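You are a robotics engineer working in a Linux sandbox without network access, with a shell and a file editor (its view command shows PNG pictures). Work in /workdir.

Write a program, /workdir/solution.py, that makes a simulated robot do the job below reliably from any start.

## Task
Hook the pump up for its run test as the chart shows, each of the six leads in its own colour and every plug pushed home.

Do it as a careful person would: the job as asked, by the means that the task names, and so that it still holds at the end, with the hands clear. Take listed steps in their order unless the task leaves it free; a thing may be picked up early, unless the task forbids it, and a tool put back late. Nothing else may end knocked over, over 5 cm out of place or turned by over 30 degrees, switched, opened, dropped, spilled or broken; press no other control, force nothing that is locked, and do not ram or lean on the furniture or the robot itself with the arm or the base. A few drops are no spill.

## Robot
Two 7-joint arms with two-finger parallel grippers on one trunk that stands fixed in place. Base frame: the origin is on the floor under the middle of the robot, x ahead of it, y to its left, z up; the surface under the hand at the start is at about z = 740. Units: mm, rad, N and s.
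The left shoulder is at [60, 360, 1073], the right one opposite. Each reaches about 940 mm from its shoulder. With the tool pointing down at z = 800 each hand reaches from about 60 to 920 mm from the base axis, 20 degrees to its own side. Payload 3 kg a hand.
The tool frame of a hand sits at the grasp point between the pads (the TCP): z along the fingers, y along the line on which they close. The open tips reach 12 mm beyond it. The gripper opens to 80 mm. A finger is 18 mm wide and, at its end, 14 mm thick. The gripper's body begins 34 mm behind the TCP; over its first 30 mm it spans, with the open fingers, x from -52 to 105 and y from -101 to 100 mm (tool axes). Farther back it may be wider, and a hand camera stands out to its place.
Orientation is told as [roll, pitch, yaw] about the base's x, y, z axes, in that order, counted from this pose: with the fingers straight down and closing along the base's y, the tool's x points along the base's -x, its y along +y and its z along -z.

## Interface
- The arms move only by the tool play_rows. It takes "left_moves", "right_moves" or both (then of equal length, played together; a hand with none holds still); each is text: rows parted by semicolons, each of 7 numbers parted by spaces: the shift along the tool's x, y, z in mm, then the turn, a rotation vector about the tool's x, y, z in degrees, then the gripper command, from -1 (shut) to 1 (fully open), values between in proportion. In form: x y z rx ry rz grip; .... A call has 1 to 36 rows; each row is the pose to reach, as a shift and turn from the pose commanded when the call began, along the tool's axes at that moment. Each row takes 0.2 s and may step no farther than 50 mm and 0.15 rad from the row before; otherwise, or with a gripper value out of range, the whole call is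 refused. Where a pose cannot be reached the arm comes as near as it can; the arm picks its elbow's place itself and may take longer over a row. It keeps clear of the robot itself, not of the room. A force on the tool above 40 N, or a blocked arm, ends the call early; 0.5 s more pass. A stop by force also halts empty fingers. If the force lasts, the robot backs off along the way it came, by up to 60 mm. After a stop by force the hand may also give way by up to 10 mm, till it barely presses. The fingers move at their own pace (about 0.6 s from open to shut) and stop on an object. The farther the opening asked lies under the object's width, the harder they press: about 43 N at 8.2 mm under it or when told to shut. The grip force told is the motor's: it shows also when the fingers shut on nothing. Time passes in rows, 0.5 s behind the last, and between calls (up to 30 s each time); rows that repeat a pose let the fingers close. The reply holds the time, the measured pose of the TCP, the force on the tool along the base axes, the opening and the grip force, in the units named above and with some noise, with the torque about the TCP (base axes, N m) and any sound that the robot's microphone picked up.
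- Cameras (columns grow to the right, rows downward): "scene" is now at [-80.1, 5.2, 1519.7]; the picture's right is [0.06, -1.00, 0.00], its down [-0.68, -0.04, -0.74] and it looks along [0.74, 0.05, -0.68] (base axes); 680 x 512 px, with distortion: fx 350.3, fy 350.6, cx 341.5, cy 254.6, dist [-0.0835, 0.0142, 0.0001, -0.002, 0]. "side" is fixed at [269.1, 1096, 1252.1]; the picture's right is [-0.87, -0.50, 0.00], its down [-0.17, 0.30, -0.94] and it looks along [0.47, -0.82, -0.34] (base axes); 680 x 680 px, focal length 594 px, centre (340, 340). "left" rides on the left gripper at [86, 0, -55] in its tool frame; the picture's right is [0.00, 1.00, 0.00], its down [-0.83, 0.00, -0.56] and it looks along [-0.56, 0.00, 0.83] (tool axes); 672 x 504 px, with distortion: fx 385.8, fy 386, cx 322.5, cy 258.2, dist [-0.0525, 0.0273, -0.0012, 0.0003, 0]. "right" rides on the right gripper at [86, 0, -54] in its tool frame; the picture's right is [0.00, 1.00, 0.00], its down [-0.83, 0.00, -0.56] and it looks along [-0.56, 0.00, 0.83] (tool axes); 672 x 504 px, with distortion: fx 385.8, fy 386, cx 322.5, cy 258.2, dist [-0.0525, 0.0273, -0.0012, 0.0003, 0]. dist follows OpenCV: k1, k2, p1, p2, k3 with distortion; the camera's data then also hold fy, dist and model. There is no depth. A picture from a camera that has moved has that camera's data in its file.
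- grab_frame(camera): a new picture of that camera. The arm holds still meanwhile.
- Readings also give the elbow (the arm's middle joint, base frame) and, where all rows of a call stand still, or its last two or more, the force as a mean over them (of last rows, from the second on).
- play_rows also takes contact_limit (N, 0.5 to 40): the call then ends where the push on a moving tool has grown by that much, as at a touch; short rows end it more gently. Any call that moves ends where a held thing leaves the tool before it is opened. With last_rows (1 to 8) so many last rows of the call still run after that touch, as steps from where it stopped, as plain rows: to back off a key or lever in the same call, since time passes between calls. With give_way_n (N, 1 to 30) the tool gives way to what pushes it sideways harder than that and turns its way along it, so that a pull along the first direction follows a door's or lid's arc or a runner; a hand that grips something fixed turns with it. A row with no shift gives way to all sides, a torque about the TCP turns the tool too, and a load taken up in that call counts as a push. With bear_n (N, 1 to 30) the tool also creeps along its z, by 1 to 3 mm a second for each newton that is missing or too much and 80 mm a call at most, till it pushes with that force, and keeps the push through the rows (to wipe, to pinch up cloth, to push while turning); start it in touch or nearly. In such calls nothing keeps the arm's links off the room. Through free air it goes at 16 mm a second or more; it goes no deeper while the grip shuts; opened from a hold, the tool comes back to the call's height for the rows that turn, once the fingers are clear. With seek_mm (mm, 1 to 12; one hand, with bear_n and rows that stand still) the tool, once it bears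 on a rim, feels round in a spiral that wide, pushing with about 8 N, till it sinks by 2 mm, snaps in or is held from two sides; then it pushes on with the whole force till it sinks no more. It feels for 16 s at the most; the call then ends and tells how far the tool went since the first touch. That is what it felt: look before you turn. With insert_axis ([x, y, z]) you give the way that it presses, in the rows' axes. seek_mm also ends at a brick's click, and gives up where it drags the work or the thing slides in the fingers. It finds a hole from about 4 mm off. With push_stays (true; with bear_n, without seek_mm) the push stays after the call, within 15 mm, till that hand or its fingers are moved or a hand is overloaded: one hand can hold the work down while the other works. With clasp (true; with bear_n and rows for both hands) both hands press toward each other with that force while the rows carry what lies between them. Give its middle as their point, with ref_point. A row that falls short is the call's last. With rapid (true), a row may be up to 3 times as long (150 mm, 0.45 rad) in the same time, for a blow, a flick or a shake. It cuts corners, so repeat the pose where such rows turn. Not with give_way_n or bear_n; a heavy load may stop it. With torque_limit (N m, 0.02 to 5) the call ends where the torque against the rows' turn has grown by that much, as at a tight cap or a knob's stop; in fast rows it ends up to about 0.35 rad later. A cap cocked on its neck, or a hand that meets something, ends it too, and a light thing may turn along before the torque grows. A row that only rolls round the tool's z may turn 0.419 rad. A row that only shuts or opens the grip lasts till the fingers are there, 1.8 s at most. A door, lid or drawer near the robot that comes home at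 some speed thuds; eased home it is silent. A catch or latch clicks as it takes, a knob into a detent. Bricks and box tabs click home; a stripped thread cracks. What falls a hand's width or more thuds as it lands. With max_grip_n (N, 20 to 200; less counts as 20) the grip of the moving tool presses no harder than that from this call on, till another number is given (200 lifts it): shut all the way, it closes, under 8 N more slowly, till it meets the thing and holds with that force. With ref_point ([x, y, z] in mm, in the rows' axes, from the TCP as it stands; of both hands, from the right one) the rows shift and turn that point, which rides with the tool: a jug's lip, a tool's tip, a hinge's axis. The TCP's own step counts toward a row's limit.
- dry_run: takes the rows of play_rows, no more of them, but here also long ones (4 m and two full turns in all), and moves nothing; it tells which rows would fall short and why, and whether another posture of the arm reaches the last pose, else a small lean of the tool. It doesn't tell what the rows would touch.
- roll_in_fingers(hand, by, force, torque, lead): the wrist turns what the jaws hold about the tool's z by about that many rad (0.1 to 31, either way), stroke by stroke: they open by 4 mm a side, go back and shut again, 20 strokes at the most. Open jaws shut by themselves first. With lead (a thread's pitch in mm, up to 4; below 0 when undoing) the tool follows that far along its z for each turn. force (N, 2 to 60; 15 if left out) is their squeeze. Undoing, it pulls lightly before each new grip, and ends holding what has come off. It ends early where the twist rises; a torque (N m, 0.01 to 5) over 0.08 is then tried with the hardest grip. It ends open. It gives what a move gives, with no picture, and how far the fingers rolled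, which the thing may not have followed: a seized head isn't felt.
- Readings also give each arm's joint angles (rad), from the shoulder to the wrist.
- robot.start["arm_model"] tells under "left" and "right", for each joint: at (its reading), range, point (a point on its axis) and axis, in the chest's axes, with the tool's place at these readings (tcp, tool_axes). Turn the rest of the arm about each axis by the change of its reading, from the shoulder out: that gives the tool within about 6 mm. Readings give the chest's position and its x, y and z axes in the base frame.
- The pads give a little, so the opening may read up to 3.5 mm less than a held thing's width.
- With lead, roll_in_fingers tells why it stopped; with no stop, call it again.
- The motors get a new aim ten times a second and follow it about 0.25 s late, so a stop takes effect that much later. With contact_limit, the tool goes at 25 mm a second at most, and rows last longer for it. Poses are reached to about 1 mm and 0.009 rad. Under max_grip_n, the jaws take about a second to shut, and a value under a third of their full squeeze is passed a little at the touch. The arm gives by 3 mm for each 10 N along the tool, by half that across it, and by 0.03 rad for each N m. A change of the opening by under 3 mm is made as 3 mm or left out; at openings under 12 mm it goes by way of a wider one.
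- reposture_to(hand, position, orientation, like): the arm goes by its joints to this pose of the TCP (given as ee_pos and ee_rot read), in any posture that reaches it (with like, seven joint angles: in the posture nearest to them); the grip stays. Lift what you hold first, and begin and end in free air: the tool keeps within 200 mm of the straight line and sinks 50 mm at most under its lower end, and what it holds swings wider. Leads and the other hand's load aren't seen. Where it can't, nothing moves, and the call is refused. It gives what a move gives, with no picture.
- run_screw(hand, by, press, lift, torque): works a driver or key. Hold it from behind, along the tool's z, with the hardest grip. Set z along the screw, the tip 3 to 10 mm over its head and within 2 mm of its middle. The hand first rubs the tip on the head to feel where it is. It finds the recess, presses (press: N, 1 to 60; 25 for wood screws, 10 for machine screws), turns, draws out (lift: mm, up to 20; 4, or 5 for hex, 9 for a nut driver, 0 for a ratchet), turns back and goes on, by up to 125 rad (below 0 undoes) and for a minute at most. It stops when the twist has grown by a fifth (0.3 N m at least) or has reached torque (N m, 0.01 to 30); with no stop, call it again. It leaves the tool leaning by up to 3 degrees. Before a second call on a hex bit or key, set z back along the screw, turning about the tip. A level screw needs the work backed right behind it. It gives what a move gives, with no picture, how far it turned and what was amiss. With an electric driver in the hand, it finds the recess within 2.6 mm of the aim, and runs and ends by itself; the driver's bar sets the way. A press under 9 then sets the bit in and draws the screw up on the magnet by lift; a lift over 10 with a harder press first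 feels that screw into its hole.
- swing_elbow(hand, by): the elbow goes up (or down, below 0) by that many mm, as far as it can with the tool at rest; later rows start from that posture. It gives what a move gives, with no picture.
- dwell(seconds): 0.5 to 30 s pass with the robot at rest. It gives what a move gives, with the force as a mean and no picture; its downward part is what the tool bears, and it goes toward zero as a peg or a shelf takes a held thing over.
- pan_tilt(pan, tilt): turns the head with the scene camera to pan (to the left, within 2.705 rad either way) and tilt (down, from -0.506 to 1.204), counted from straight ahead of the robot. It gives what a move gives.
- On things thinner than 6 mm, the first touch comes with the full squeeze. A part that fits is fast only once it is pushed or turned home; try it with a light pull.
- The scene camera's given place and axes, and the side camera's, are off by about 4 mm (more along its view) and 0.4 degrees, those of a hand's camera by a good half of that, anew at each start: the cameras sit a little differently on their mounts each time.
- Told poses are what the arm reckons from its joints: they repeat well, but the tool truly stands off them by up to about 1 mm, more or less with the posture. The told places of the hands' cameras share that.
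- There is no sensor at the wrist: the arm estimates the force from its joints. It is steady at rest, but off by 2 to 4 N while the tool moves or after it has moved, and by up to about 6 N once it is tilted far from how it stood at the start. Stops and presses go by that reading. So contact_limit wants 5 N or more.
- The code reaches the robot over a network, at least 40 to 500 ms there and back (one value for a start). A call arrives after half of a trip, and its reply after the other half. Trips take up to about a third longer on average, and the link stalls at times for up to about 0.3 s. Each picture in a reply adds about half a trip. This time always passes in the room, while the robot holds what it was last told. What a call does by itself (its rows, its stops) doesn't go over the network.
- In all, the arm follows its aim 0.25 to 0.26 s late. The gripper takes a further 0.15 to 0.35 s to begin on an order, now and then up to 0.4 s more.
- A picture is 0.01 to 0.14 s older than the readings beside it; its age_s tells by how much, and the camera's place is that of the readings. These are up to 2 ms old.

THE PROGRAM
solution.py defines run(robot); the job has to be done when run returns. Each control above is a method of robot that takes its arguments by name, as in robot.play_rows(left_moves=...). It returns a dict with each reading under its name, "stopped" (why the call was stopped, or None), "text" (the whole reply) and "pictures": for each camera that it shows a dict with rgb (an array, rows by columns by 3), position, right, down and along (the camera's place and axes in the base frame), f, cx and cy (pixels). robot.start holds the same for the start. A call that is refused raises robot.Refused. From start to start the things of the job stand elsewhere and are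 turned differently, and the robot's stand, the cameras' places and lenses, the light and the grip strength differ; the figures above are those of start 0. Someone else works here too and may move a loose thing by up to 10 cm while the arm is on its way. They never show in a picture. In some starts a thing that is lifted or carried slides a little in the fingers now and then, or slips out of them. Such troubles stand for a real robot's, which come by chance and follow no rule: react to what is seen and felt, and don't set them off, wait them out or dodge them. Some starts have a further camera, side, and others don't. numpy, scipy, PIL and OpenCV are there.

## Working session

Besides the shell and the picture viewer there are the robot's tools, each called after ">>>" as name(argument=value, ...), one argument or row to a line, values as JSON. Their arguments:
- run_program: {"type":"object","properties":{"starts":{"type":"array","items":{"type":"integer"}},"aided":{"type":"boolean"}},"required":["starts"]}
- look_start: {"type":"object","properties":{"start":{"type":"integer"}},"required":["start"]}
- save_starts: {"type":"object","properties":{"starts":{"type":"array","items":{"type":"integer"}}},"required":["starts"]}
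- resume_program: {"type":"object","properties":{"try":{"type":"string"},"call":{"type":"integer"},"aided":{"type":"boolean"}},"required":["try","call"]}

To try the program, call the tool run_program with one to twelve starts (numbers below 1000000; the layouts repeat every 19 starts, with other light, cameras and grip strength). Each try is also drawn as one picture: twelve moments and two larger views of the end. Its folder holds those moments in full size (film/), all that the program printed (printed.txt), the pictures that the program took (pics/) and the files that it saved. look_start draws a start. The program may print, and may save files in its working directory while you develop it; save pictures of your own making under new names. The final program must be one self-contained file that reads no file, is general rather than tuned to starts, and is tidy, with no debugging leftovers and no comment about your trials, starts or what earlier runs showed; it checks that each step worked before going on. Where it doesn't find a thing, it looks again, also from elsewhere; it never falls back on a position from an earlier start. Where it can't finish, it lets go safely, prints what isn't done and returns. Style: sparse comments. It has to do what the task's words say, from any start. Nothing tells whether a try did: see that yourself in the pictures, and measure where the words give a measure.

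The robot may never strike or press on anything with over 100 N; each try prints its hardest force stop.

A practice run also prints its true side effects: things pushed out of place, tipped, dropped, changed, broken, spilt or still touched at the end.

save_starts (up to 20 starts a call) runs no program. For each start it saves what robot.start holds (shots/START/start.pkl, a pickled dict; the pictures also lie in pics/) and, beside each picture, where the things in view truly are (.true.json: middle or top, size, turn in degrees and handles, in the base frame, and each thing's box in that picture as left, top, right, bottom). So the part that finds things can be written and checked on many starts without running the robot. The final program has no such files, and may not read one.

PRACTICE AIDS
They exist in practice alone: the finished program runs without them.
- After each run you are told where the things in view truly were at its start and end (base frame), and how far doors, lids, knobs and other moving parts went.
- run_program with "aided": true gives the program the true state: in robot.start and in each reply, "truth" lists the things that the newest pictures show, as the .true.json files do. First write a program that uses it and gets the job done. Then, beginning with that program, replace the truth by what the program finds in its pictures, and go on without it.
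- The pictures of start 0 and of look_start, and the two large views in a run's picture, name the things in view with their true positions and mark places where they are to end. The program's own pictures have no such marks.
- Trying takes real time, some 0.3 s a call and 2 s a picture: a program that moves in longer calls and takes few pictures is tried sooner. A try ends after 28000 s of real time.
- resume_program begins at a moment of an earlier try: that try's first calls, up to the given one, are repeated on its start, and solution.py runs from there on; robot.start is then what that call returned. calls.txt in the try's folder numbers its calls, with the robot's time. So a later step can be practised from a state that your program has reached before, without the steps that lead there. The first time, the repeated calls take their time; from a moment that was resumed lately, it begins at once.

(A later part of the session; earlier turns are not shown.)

View /workdir/v/sv.png

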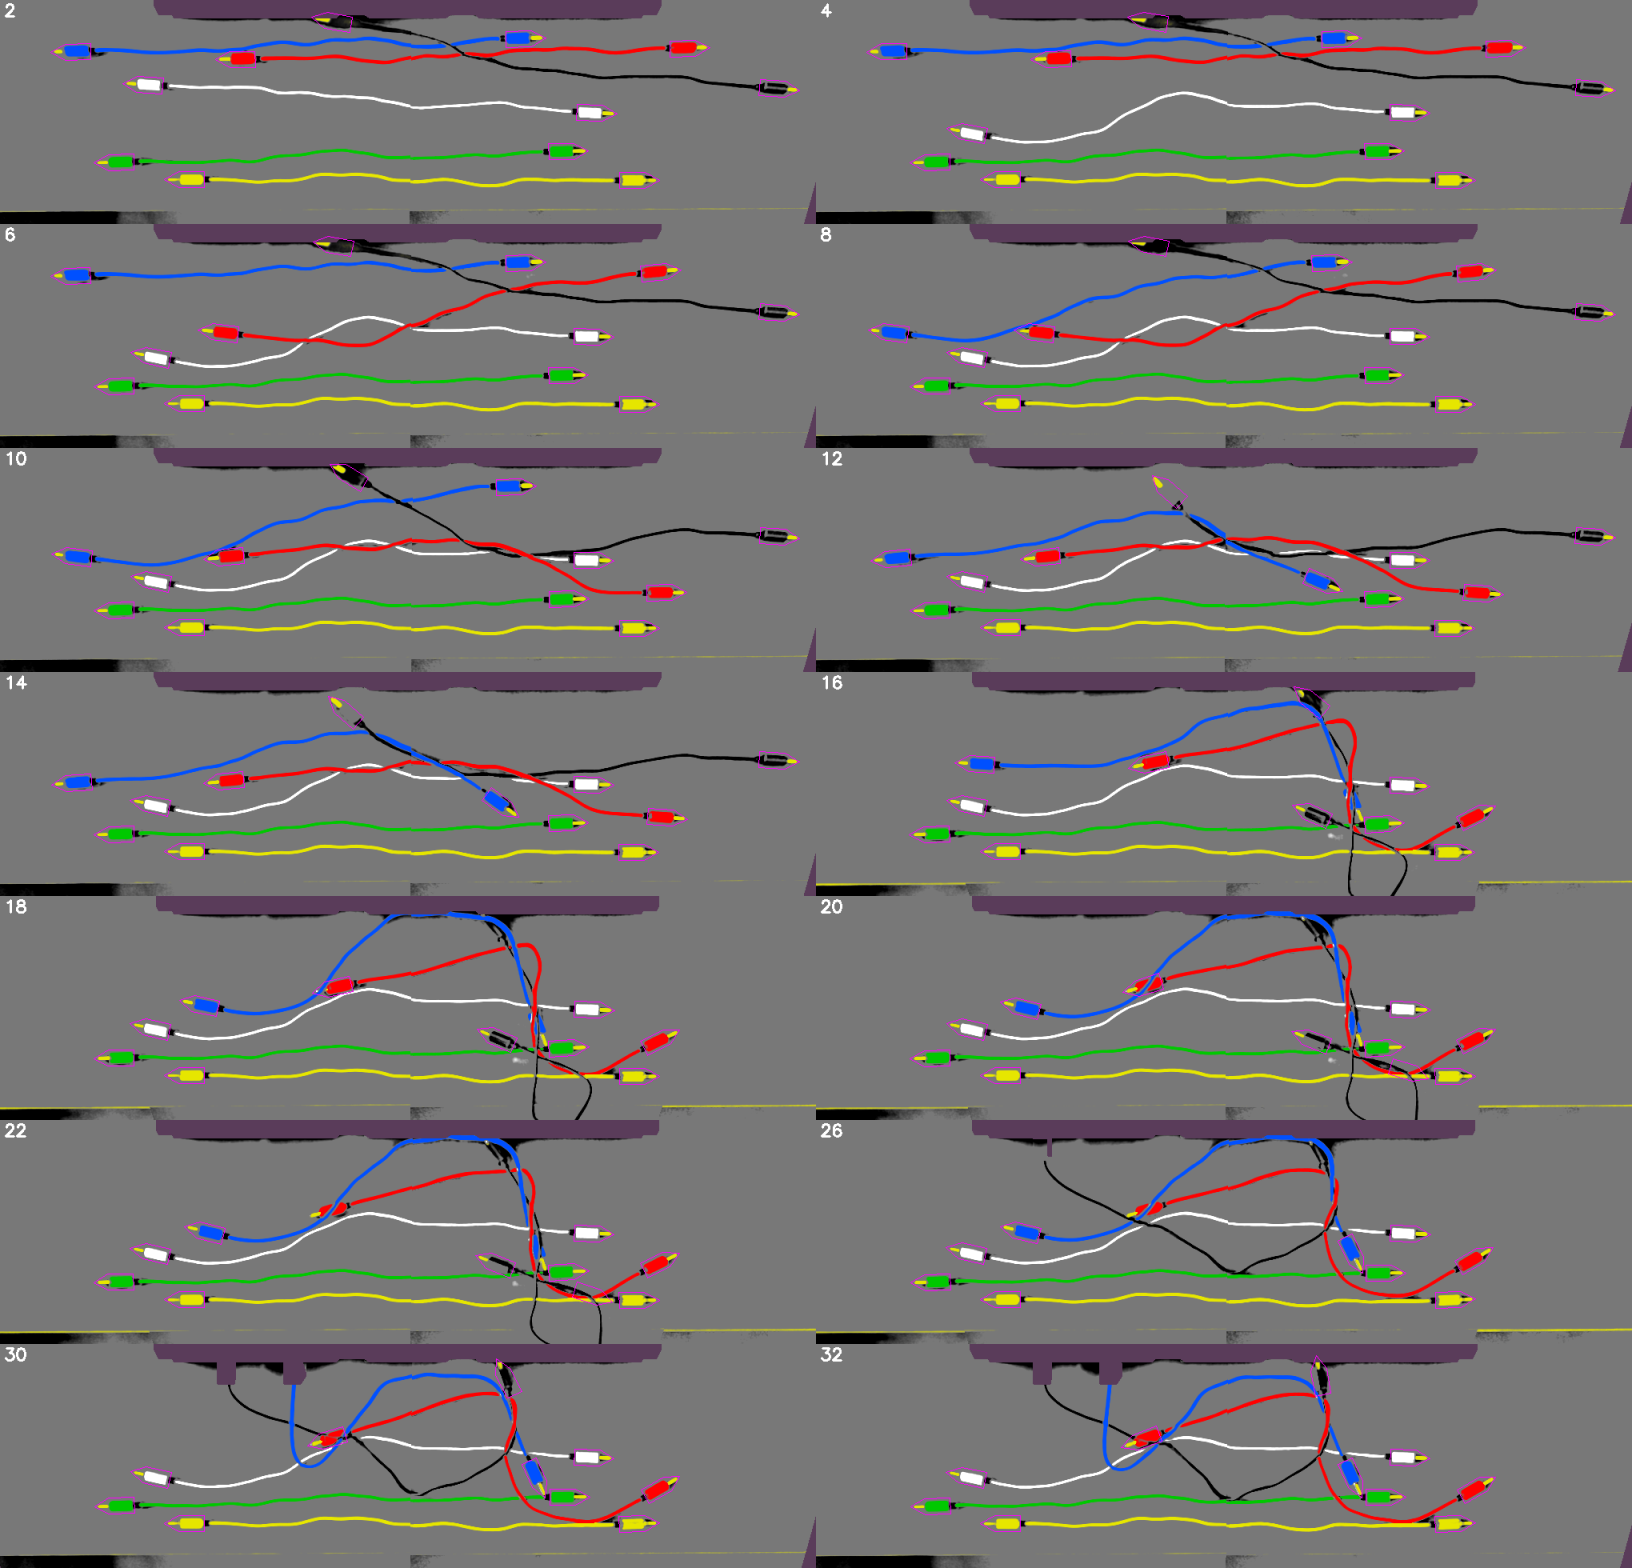

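```bash
cd /workdir && wc -l src/*.py && cat src/a_base.py && cat build.sh lg.sh fn.sh
```

```text
  107 src/a_base.py
  296 src/b_fit.py
  182 src/c_arm.py
  245 src/d_bench.py
  157 src/e_grips.py
  200 src/f_hands.py
  385 src/g_job.py
   45 src/z_dev.py
 1617 total
"""Hook the pump up for its run test: six leads, twelve plugs, as the chart shows."""
from collections import Counter, namedtuple
from itertools import islice

import cv2
import numpy as np
from scipy import ndimage, sparse
from scipy.sparse.csgraph import dijkstra
from scipy.spatial import KDTree
from scipy.spatial.transform import Rotation

CHART = {
    "red": ("tester L", "pump U1"),
    "blue": ("tester N", "pump U2"),
    "green": ("tester PE", "pump PE"),
    "yellow": ("tester AUX", "capacitor C1"),
    "white": ("capacitor C2", "pump Z1"),
    "black": ("tester COM", "pump Z2"),
}
COLOURS = list(CHART)
BENCH_Z = 740.0
HANDS = {"left": 1, "right": -1}

# The rig's frame: on the bench under the middle of the socket row, x into the boxes, y to the left.
SOCKETS = {
    "tester AUX": 266, "tester COM": 228, "tester L": 190, "tester N": 152, "tester PE": 114,
    "capacitor C1": 19, "capacitor C2": -19,
    "pump U1": -114, "pump U2": -152, "pump Z1": -190, "pump Z2": -228, "pump PE": -266,
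}
SOCKET_Z, SOCKET_RADIUS = 42.0, 9.0
BOXES, BOX_DEPTH = ((87, 293, 142), (-51, 51, 107), (-293, -87, 107)), 130  # y from, y to, height

# A plug's frame: in the middle of its hexagonal body, x toward the pin.
BODY_HALF, BODY_RADIUS, BODY_FLAT, CHAMFER = 14.0, 6.9, 6.0, 1.0
PIN_TIP, PIN_RADIUS = 30.0, 2.0
BOOT_END, BOOT_RADIUS = -22.0, 3.5
CORD_RADIUS, CORD_LENGTH = 2.0, 510.0

# The hand, in tool axes.
PAD_HALF, PAD_TIP, PAD_TOP, PAD_THICK, PAD_STEP, FINGER_THICK = 8.8, 12.0, -6.0, 9.3, 0.9, 14.0
CAMERA_AT = (85.5, 0.0, -54.5)
TOOL_DOWN = np.diag([-1.0, 1.0, -1.0])
UP = np.array([0.0, 0.0, 1.0])


def vec(*values):
    return np.array(values, float)


def unit(v):
    return v / (np.linalg.norm(v, axis=-1, keepdims=True) + 1e-9)


def heading(direction):
    return np.degrees(np.arctan2(direction[1], direction[0]))


def toward(degrees):
    angle = np.radians(degrees)
    return np.stack([np.cos(angle), np.sin(angle), 0 * angle], -1)


def wrap(degrees):
    return (degrees + 180) % 360 - 180


def turned(yaw=0.0, pitch=0.0, roll=0.0):
    """Axes whose x has this heading and rises by pitch (degrees)."""
    return Rotation.from_euler("xyz", [roll, -pitch, yaw], degrees=True).as_matrix()


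def tool_axes(yaw, pitch):
    """The hand with its camera behind and its fingers slanting ahead by pitch."""
    return turned(yaw, pitch) @ TOOL_DOWN


class Pose(namedtuple("Pose", "p R")):
    def at(self, local):
        return np.asarray(local, float) @ self.R.T + self.p

    def local(self, points):
        return (np.asarray(points, float) - self.p) @ self.R

    def then(self, other):
        return Pose(self.at(other.p), self.R @ other.R)

    def inverse(self):
        return Pose(-self.p @ self.R, self.R.T)

    def moved(self, shift):
        return Pose(self.p + shift, self.R)

    def nudged(self, step):
        """Shifted by step[:3] and turned by step[3:], along its own axes."""
        return Pose(self.at(step[:3]), self.R @ Rotation.from_rotvec(step[3:]).as_matrix())

    def change_to(self, other):
        return np.append(self.local(other.p), Rotation.from_matrix(self.R.T @ other.R).as_rotvec())

    def swung(self, centre, rotvec):
        R = Rotation.from_rotvec(rotvec).as_matrix()
        return Pose(centre + R @ (self.p - centre), R @ self.R)


ORIGIN = Pose(np.zeros(3), np.eye(3))


#!/bin/sh
# build.sh dev [extra.py] | final
cd /workdir
if [ "$1" = final ]; then
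  cat src/[a-y]_*.py | grep -v '#dev$' > solution.py
else
  cat src/[a-y]_*.py src/z_dev.py $2 > solution.py
fi
python3 -m py_compile solution.py
#!/bin/sh
# lg.sh RUN  -> main events
grep -E "RELAY|PLUG IN|LIFT|DONE|SETBACK|STOP|PRESS|UNTWIST|heard" runs/$1/log.txt | sed -E 's/, -?0\.0, -?0\.0\]/]/g; s/, 6\.0\]/]/g; s/(EndGrip|SideGrip)\(/(/; s/(turn|pitch|offset|back)=//g; s/np.float64//g; s/ \(the readings.*//; s/; the commanded.*//' | cut -c1-${2:-150}
f () 
{ 
    awk -v a=$2 -v b=$3 '{t=substr($1,2)+0} t>=a&&t<=b' runs/$1/log.txt | grep -v -E "park|seen|survey" | sed -E 's/, -?0\.0, -?0\.0\]/]/g; s/(turn|pitch|offset|back)=//g' | cut -c1-${4:-170}
}
```

```bash
cd /workdir && cat src/g_job.py
```

```text
# ---------------------------------------------------------------- the job

COLOUR_OF = {socket: colour for colour, sockets in CHART.items() for socket in sockets}
MOST_STEPS, MOST_TRIES = 80, 6


def plugging_grips(socket):
    return TESTER_GRIPS if socket.startswith("tester") else PLUGGING_GRIPS


def way_to_socket(tool, socket):
    """From the grip on a plug up, along the boxes and down to where the camera sees both plug and socket."""
    mouth, (low, high, _) = mouth_of(socket), box_of(socket)
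    showing = Pose(mouth + (-100, np.copysign(57, (low + high) / 2 - mouth[1]), 22), tool_axes(0, pitch_of(tool)))
    return [tool.moved((0, 0, 45)), Pose(vec(min(tool.p[0], CARRY_X), tool.p[1], CARRY_Z), tool.R),
            Pose(vec(CARRY_X, showing.p[1], CARRY_Z), showing.R), showing]


class Job:
    def __init__(self, robot):
        self.arms = Arms(robot)
        _ARMS.append(self.arms)  #dev
        self.plugged = {}  # socket: whether its plug is known to be home
        self.tries = Counter()
        self.busy = None

    # ------------------------------------------------------------ looking

    def post(self, arm, x, y, pitch):
        """A pose for looking at the bench, y mm to the arm's own side of the rig's middle, or as near as it reaches."""
        y = max(y, 20 - arm.side * self.arms.frame.p[1])
        return camera_over(x, y * arm.side, 350, pitch)

    def views_from(self, poses):
        for arm in poses:
            arm.opening = 80
        ways = {arm: [Pose(vec(*arm.aim.p[:2], max(arm.aim.p[2], 170)), arm.aim.R), pose] for arm, pose in poses.items()}
        if self.arms.move(ways):
            for arm, pose in poses.items():
                if not arm.is_at(pose):
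                    note("UNTWIST", arm.name, arm.pose, pose)  #dev
                    arm.untwist(arm.rest)
            self.arms.move({arm: [pose] for arm, pose in poses.items()})
        return [arm.look() for arm in poses]

    def set_up(self):
        arms, start = self.arms, self.arms.readings
        uncalibrated = [arm for arm in arms if not arm.calibrate(start)]
        views = [arm.look(start) for arm in arms]
        rig = find_rig(views, BENCH_Z)
        for shift in (0, 200, -200):
            if rig is None:
                views = self.views_from({arm: camera_over(420, 230 * arm.side + shift, BENCH_Z + 370, 0) for arm in arms})
                rig = find_rig(views, BENCH_Z)
        if rig is None:
            raise Setback("the sockets are nowhere to be seen")
        arms.work_in(fit_rig(views, rig, SOCKETS, vec(5, 5, 2, 0.01, 0.01, 0.5), (8, 4, 2))[0])
        views = self.views_from({arm: self.post(arm, -345, 250, 0) for arm in arms})
        for arm in uncalibrated:
            arm.calibrate()
        self.edge = find_front_edge(views) or -200
        self.posts = {arm: self.post(arm, -190, 235, -15) for arm in arms}
        self.fixtures = find_fixtures(views + self.views_from(self.posts))
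        note("frame", arms.frame, "edge", self.edge, keep("setup", views=views, fixtures=self.fixtures))  #dev

    def look_over(self):
        """Finds the loose plugs, from further poses too if some are missing."""
        views = self.views_from(self.posts)
        self.survey_from(views)
        if sum(plug.seen for plug in self.plugs) + len(self.plugged) < len(SOCKETS):
            views += self.views_from({arm: self.post(arm, -250, 420, -8) for arm in self.arms})
            self.survey_from(views)
        note("survey", keep("survey", views=views, plugged=dict(self.plugged), edge=self.edge, fixtures=self.fixtures, tries=dict(self.tries)), sum(p.seen for p in self.plugs), "loose", len(self.plugged), "in")  #dev

    def survey_from(self, views):
        survey = Survey(views, self.fixtures, self.edge, self.plugged)
        self.plugs = [plug for colour in COLOURS for plug in survey.loose_ends(colour)]
        self.room = Room(survey, [plug for plug in self.plugs if plug.seen], self.plugged, self.fixtures)
        for plug in self.room.plugs:
            plug.grip, plug.crowded = self.room.best_grip(plug, plugging_grips(plug.socket))

    def inspect(self):
        """Looks closely at the plugs in their sockets; returns the mouths and depths of those to press again."""
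        doubtful = {}
        for low, high, _ in BOXES:
            sockets = [socket for socket, y in SOCKETS.items() if low < y < high]
            for x, z, pitch in ((-128, 205, -6), (-170, 240, 0)):
                pose = camera_over(x, (low + high) / 2, z, pitch)
                way = [pose.moved((-30, 0, 60)), pose]
                arm = self.hand_for(way, pose.p[1])
                if arm:
                    self.start_with(arm, way, 80)
                    doubtful.update(self.judge(arm.look(), sockets))
                    arm.go(way[0])
                    break
        return doubtful

    def judge(self, view, sockets):
        rig, _ = fit_rig([view], ORIGIN, sockets, vec(1.5, 1.5, 1.5, 0.01, 0.01, 0.2), (5, 3, 2), self.plugged)
        note("inspect", keep("inspect", view=view, rig=rig), rig, _)  #dev
        for socket in set(sockets) & set(self.plugged):
            mouth, presses = rig.at(mouth_of(socket)), self.tries["press", socket]
            depth, share = depth_in_socket(view, COLOUR_OF[socket], mouth)
            note("  look", socket, depth, share, self.plugged[socket])  #dev
            looks_home = depth > HOME_DEPTH - 1.3 and share > 0.4
            self.plugged[socket] |= looks_home and presses > 0
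            if not (looks_home and self.plugged[socket]) and presses < (2 if self.plugged[socket] else 4):
                yield socket, (mouth, min(depth, HOME_DEPTH) if share > 0.4 else HOME_DEPTH)

    # ------------------------------------------------------------ choosing

    def hand_for(self, way, y):
        """The hand that can go this way, by preference the one on the side of y."""
        for arm in sorted(self.arms, key=lambda arm: -arm.side * self.arms.frame.at((0, y, 0))[1]):
            in_range = all(arm.side * self.arms.frame.at(pose.p)[1] > -260 for pose in way)
            if in_range and self.room.passable(arm.rows_along(way, 25, 10)) and arm.can_go(way):
                return arm
        return None

    def hand_to_plug_in(self, tool, socket):
        way = way_to_socket(tool, socket)
        at_socket = Pose(mouth_of(socket) + (-30, 0, 30), way[-1].R)
        return self.hand_for([*hover_over(tool), tool, *way, at_socket], (tool.p[1] + at_socket.p[1]) / 2)

    def start_with(self, arm, way, opening, later=()):
        """Sets one hand on its way, and takes the other aside if they would come close."""
        self.busy, arm.opening = arm, opening
        idle = self.arms.other(arm)
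        if min(idle.side * (idle.aim.p[1] - pose.p[1]) for pose in (*way, *later)) < 370:
            idle.go(idle.rest)
        arm.go(way[0])
        arm.go(*way[1:], step=25)

    def place_cost(self, socket, heights, places, ahead):
        """How ill these places and directions suit a plug that waits to go into this socket."""
        x, y = places[:, 0], places[:, 1]
        own_y, socket_y = (self.arms.frame.at(points)[..., 1] for points in (places, mouth_of(socket)))
        reached = [(side * socket_y > -140) & (side * own_y > np.where(side * ahead[:, 1] > 0, -20, -140))
                   for side in HANDS.values()]
        return (self.room.crowding(heights, places, ahead) + 5 * ~np.any(reached, 0)
                + 0.06 * np.maximum(self.edge + 50 - x, 0) + 0.025 * np.maximum(x + 165, 0) * (np.abs(y) < 345)
                + 0.005 * np.maximum(260 - np.abs(y), 0))

    def parking_costs(self, plug, heights, places, yaws):
        here, ahead, twin = plug.pose.p, toward(yaws), plug.twin
        moved, turn = np.linalg.norm(places - here, axis=1), np.abs(wrap(yaws - heading(plug.pose.R[:, 0])))
        span, reach = np.linalg.norm((places - plug.other_end)[:, :2], axis=1), CORD_LENGTH + 15 - 45 * plug.anchored
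        cost = (self.place_cost(plug.socket, heights, places, ahead) + 0.002 * moved + 0.008 * turn
                + 3 * ((moved < 40) & (turn < 30)) + 1.5 * (np.sum(ahead * (places - plug.other_end), 1) < 0)
                + 0.01 * np.maximum(min(np.linalg.norm(here - plug.other_end), reach - 30) - span, 0))
        trail = places[:, None] + np.linspace(0.06, 0.5, 23)[:, None] * (plug.other_end - places)[:, None]
        for neighbour in self.room.plugs:
            if neighbour.colour != plug.colour:
                cost += 0.04 * np.maximum(30 - np.linalg.norm((trail - neighbour.pose.p)[..., :2], axis=2).min(1), 0)
        drag = np.maximum(span - reach, 0)
        if not (twin and twin.near_boxes):
            return cost + (1 if plug.anchored else 0.05) * drag
        if twin.wedged:
            cost += 0.25 * np.maximum(twin.pose.p[0] + drag * (places[:, 0] - twin.pose.p[0]) / span + 28, 0)
        spots, away = places[:len(places) // 2], np.sign(twin.pose.p[1] - here[1])
        apart = np.linalg.norm(places[:, None] - spots, axis=2) * (away * (spots[:, 1] - places[:, 1:2]) > 0)
        later = self.place_cost(twin.socket, heights, spots, toward(np.full(len(spots), 84 * away)))
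        return cost + 0.008 * drag + np.min(later + 0.01 * np.maximum(510 - apart, 0) + 9 * (apart > CORD_LENGTH + 35), 1)

    def parking_places(self, plug, heights):
        """Poses in which the plug would lie ready to be plugged in, best first."""
        spots = grid(np.arange(self.edge + 28, CARRY_X + 3, 6), np.arange(-492, 493, 12), BODY_FLAT)
        places, yaws = np.vstack([spots, spots]), np.repeat((84, -84), len(spots))
        cost = self.parking_costs(plug, heights, places, yaws)
        for _ in range(12):
            best = np.argmin(cost)
            place = Pose(places[best], turned(yaws[best]))
            grips = self.room.grips_for(place, plugging_grips(plug.socket), heights, ON_A_CORD)
            note("   park", place, cost[best], len(grips))  #dev
            if grips and self.hand_to_plug_in(grips[0].on(place), plug.socket):
                yield place
            cost[(np.linalg.norm(places - place.p, axis=1) < 30) & (yaws == yaws[best])] = np.inf

    def steps_for(self, plug):
        """What could be done with this plug, each with its rank: the lowest goes first."""
        if not plug.seen:
            return [(0 if plug.hanging else 9.5 if plug.anchored else 14, self.lift_out)]
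        twin, burden = plug.twin, self.room.survey.burden(plug)
        rank = 10 - 3 * plug.exposure - 1.5 * (plug.colour == "black") + 0.7 * burden - 0.4 * plug.anchored
        moving = rank + 2.6
        if plug.near_boxes:
            moving = 2 + plug.pose.p[0] / 100 + 0.4 * burden + 2 * plug.wedged
        if twin and twin.wedged:
            moving = min(moving, 2.1 + 0.4 * burden)
        steps = [(moving, self.relay), (moving + 3, self.relay_over_cords), (moving + 3.5, self.lift_out)]
        if plug.grip:
            if twin:
                drag = np.linalg.norm(mouth_of(plug.socket) - (70, 0, 0) - plug.other_end) - 420
                rank += max(drag, 0) / 100 + (not twin.seen)
                rank -= max(3 * (twin.exposure - plug.exposure) - 0.3, 0) * (twin.grip is not None)
            steps.append((rank + 0.6 * plug.crowded, self.plug_in))
        return steps

    def choices(self):
        steps = [(rank + 1.8 * self.tries[action.__name__, plug.socket], action, plug)
                 for plug in self.plugs for rank, action in self.steps_for(plug)]
        return sorted(steps, key=lambda step: step[0])

    # ------------------------------------------------------------ the steps: each returns False if it can't begin

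    def plug_in(self, plug):
        grip, tool, mouth = plug.grip, plug.grip.on(plug.pose), mouth_of(plug.socket)
        arm, way = self.hand_to_plug_in(tool, plug.socket), way_to_socket(tool, plug.socket)
        if arm is None:
            return False
        note("PLUG IN", plug.colour, plug.socket, arm.name, plug.pose, grip, "crowded" * plug.crowded)  #dev
        self.start_with(arm, hover_over(tool), grip.opening, [way[-1], Pose(mouth, way[-1].R)])
        held = take(arm, plug, grip, plug.crowded)
        taken = arm.aim
        arm.go(taken.moved((0, 0, 45)), *way[1:], step=CARRY_STEP)
        view = arm.look()
        rig, share = fit_rig([view], ORIGIN, [plug.socket], vec(0.01, 2, 2, 0.01, 0.01, 0.01), (8, 4, 2))
        mouth = rig.at(mouth) if share > 0.55 else mouth
        note("mouth", mouth - mouth_of(plug.socket), share, "F", arm.force)  #dev
        held = see_in_hand(arm, view, plug.colour, held, True) or (held if plug.colour == "black" else None)
        if sits_well(held):
            arm.go(lined_up(held, mouth, -45).moved((0, 0, 18)), lined_up(held, mouth, -12).moved((0, 0, 12)), step=12)
            if self.insert(arm, plug, held, mouth):
                return True
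            arm.go(arm.aim.moved((-20, 0, 20)), step=12)
        arm.go(way[2], way[1], step=CARRY_STEP)
        put_down(arm, taken, grip.opening)
        raise Setback("the plug sat badly in the fingers")

    def insert(self, arm, plug, held, mouth):
        black = plug.colour == "black"
        for attempt, (dy, dz) in enumerate(((0, 0), (0, 0), (0, -1.8), (0, 1.8), (1.8, 0), (-1.8, 0))):
            aim = mouth + (0, dy, dz)
            arm.go(lined_up(held, aim, -8).moved((0, 0, SOCKET_RADIUS * black)), step=20)
            seen = see_in_hand(arm, arm.look(), plug.colour, held, attempt > 0 or arm.gap < 11.4)
            held = seen if sits_well(seen) else held
            allowed = depth_allowed(held, plug.socket)
            if allowed < 6 or (attempt and held is not seen and not black):
                return False
            arm.go(lined_up(held, aim, -3), step=20)
            push = Push(arm, held, aim)
            note("tip", arm.pose.then(held).at((PIN_TIP, 0, 0)) - aim, "allowed", allowed, "pitch", pitch_of(arm.pose))  #dev
            if push.start(min(allowed, 10.5)):
                self.plugged[plug.socket] = False
                self.plugged[plug.socket] = push.finish() if allowed > HOME_DEPTH else self.arms.snapped
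                depth = min(push.depth, HOME_DEPTH - 2)
                push.let_go()
                if not self.plugged[plug.socket]:
                    self.press(arm, plug.socket, aim, depth)
                back_away(arm)
                note("DONE", plug.socket, self.plugged.get(plug.socket))  #dev
                return True
            arm.go(lined_up(held, aim, -6), step=20)
        return False

    def press(self, arm, socket, mouth, depth):
        snapped = press_home(arm, mouth, depth)
        if snapped is None:
            del self.plugged[socket]
        else:
            self.plugged[socket] |= snapped

    def press_again(self, socket, mouth, depth):
        way = [Pose(mouth + offset, tool_axes(0, 38)) for offset in ((-75, 0, 110), (depth - 45, 0, 28))]
        self.tries["press", socket] += 1
        arm = self.hand_for(way, mouth[1])
        if arm:
            note("PRESS", socket, depth)  #dev
            self.start_with(arm, way, SIDE_OPENING)
            self.press(arm, socket, mouth, depth)
            back_away(arm)

    def carrying_grips(self, plug, allowed):
        """One grip of each kind and direction that has room and is in reach; after each try another comes first."""
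        grips, heights = {}, self.room.heights(plug)
        for kind in [] if self.room.covered(plug) else END_GRIPS, TOP_GRIPS, CORD_GRIPS if allowed == CLEAR else []:
            fitting = self.room.grips_for(plug.pose, kind, heights, allowed)
            for grip in sorted(fitting, key=lambda grip: abs(wrap(heading(plug.pose.R[:, 0]) + square(grip).turn))):
                grips.setdefault((type(grip), square(grip).turn), grip)
        tools = {grip: grip.on(plug.pose) for grip in grips.values()}
        grips = [grip for grip, tool in tools.items() if self.hand_for([*hover_over(tool), tool], tool.p[1])]
        first = (self.tries["relay", plug.socket] + self.tries["relay_over_cords", plug.socket] - 1) % max(len(grips), 1)
        return grips[first:] + grips[:first]

    def relay(self, plug, allowed=CLEAR):
        """Carries a plug that can't be plugged in from where it lies to where it can."""
        grips, heights = self.carrying_grips(plug, allowed), self.room.heights(plug, plug.colour)
        for place in self.parking_places(plug, heights) if grips else ():
            for grip in grips:
                tool, target = grip.on(plug.pose), square(grip).on(place)
                carry = [tool.moved((-3, 0, 14)), tool.moved((-12, 0, 60)), target.moved((0, 0, 65))]
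                fits = self.room.grips_for(place, [square(grip)], heights, ON_A_CORD)
                arm = fits and self.hand_for([*hover_over(tool), tool, *carry, target], tool.p[1])
                if arm:
                    note("RELAY", plug.colour, arm.name, plug.pose, "to", place, grip)  #dev
                    self.start_with(arm, hover_over(tool), grip.opening, [target])
                    take(arm, plug, grip, allowed > CLEAR and isinstance(grip, SideGrip))
                    arm.go(arm.aim.moved((-3, 0, 14)), *carry[1:], step=CARRY_STEP)
                    if not holds(arm, grip):
                        raise Setback("the plug slipped out")
                    put_down(arm, target, grip.opening)
                    return True
        return False

    def relay_over_cords(self, plug):
        return self.relay(plug, ON_A_CORD)

    def lift_out(self, plug):
        """Lifts a plug that is hidden, hemmed in or off the bench by its cord, and lays it down in the open."""
        pinches = list(islice(self.room.pinches(plug), 8))
        places = list(islice(self.parking_places(plug, self.room.heights(plug, plug.colour)), 4)) if pinches else []
        for along, tool in pinches:
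            for place in places:
                way = way_by_cord(plug, along, tool, place)
                arm = self.hand_for([*hover_over(tool), tool, *way], tool.p[1])
                if arm:
                    note("LIFT", plug.colour, arm.name, "pinch", tool, along, "of", len(plug.course), "+", plug.unseen_cord, "to", place, "via", *way[1:])  #dev
                    self.start_with(arm, hover_over(tool), CordGrip.opening, way)
                    take_cord(arm, plug.colour, tool)
                    if arm.move(*way, step=15, contact_limit=14):
                        raise Setback("the cord didn't follow")
                    arm.set_fingers(CordGrip.opening)
                    arm.go(arm.aim.moved((0, 0, 90)), step=25)
                    return True
        return False

    # ------------------------------------------------------------ the whole

    def let_go(self):
        """Lowers what the busy hand may hold, opens it and lifts it clear."""
        arm = self.busy
        if arm is None:
            return
        arm.aim = arm.pose
        if arm.opening == 0:
            in_socket = arm.pose.p[0] > -42 and 30 < arm.pose.p[2] < 62 and arm.gap < 15
            if arm.gap > 1 and arm.pose.p[2] > 30 and not in_socket:
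                over = vec(np.clip(arm.aim.p[0], self.edge + 60, CARRY_X), *arm.aim.p[1:])
                arm.move(Pose(over, arm.aim.R), Pose(vec(*over[:2], 34), arm.aim.R), step=15, contact_limit=14)
                arm.move(arm.aim.moved((0, 0, -16)), step=2, contact_limit=5)
            arm.set_fingers(max(arm.gap + 9, SIDE_OPENING))
        for shift in ((-4, 0, 90), (-40, 0, 30), (-4, 0, 90)):
            if arm.pose.p[2] < 95:
                arm.move(arm.aim.moved(shift), step=15, contact_limit=14)

    def step(self):
        """Does the next thing that needs doing; tells whether there was one."""
        self.look_over()
        for _, action, plug in self.choices():
            key = action.__name__, plug.socket
            if self.tries[key] < MOST_TRIES:
                self.tries[key] += 1
                if action(plug):
                    return True
                self.tries[key] -= 1
        doubtful = self.inspect()
        for socket, (mouth, depth) in doubtful.items():
            self.press_again(socket, mouth, depth)
        return bool(doubtful)

    def work(self):
        self.set_up()
        for _ in range(MOST_STEPS):
            try:
                if not self.step():
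                    break
            except (Setback, self.arms.robot.Refused) as setback:
                print("Trying anew:", setback)
                note("SETBACK", setback)  #dev
                self.let_go()
            self.busy = None
        for arm in self.arms:
            arm.opening = 80
        self.arms.move({arm: [post] for arm, post in self.posts.items()})


def run(robot):
    robot = Spy(robot)  #dev
    job = Job(robot)
    try:
        job.work()
    except (Setback, robot.Refused) as setback:
        print("Stopped:", setback)
    undone = [f"{COLOUR_OF[socket]} plug in {socket}" for socket in SOCKETS if not job.plugged.get(socket)]
    print("Not done: " + ", ".join(undone) if undone else "All six leads are plugged home.")
```

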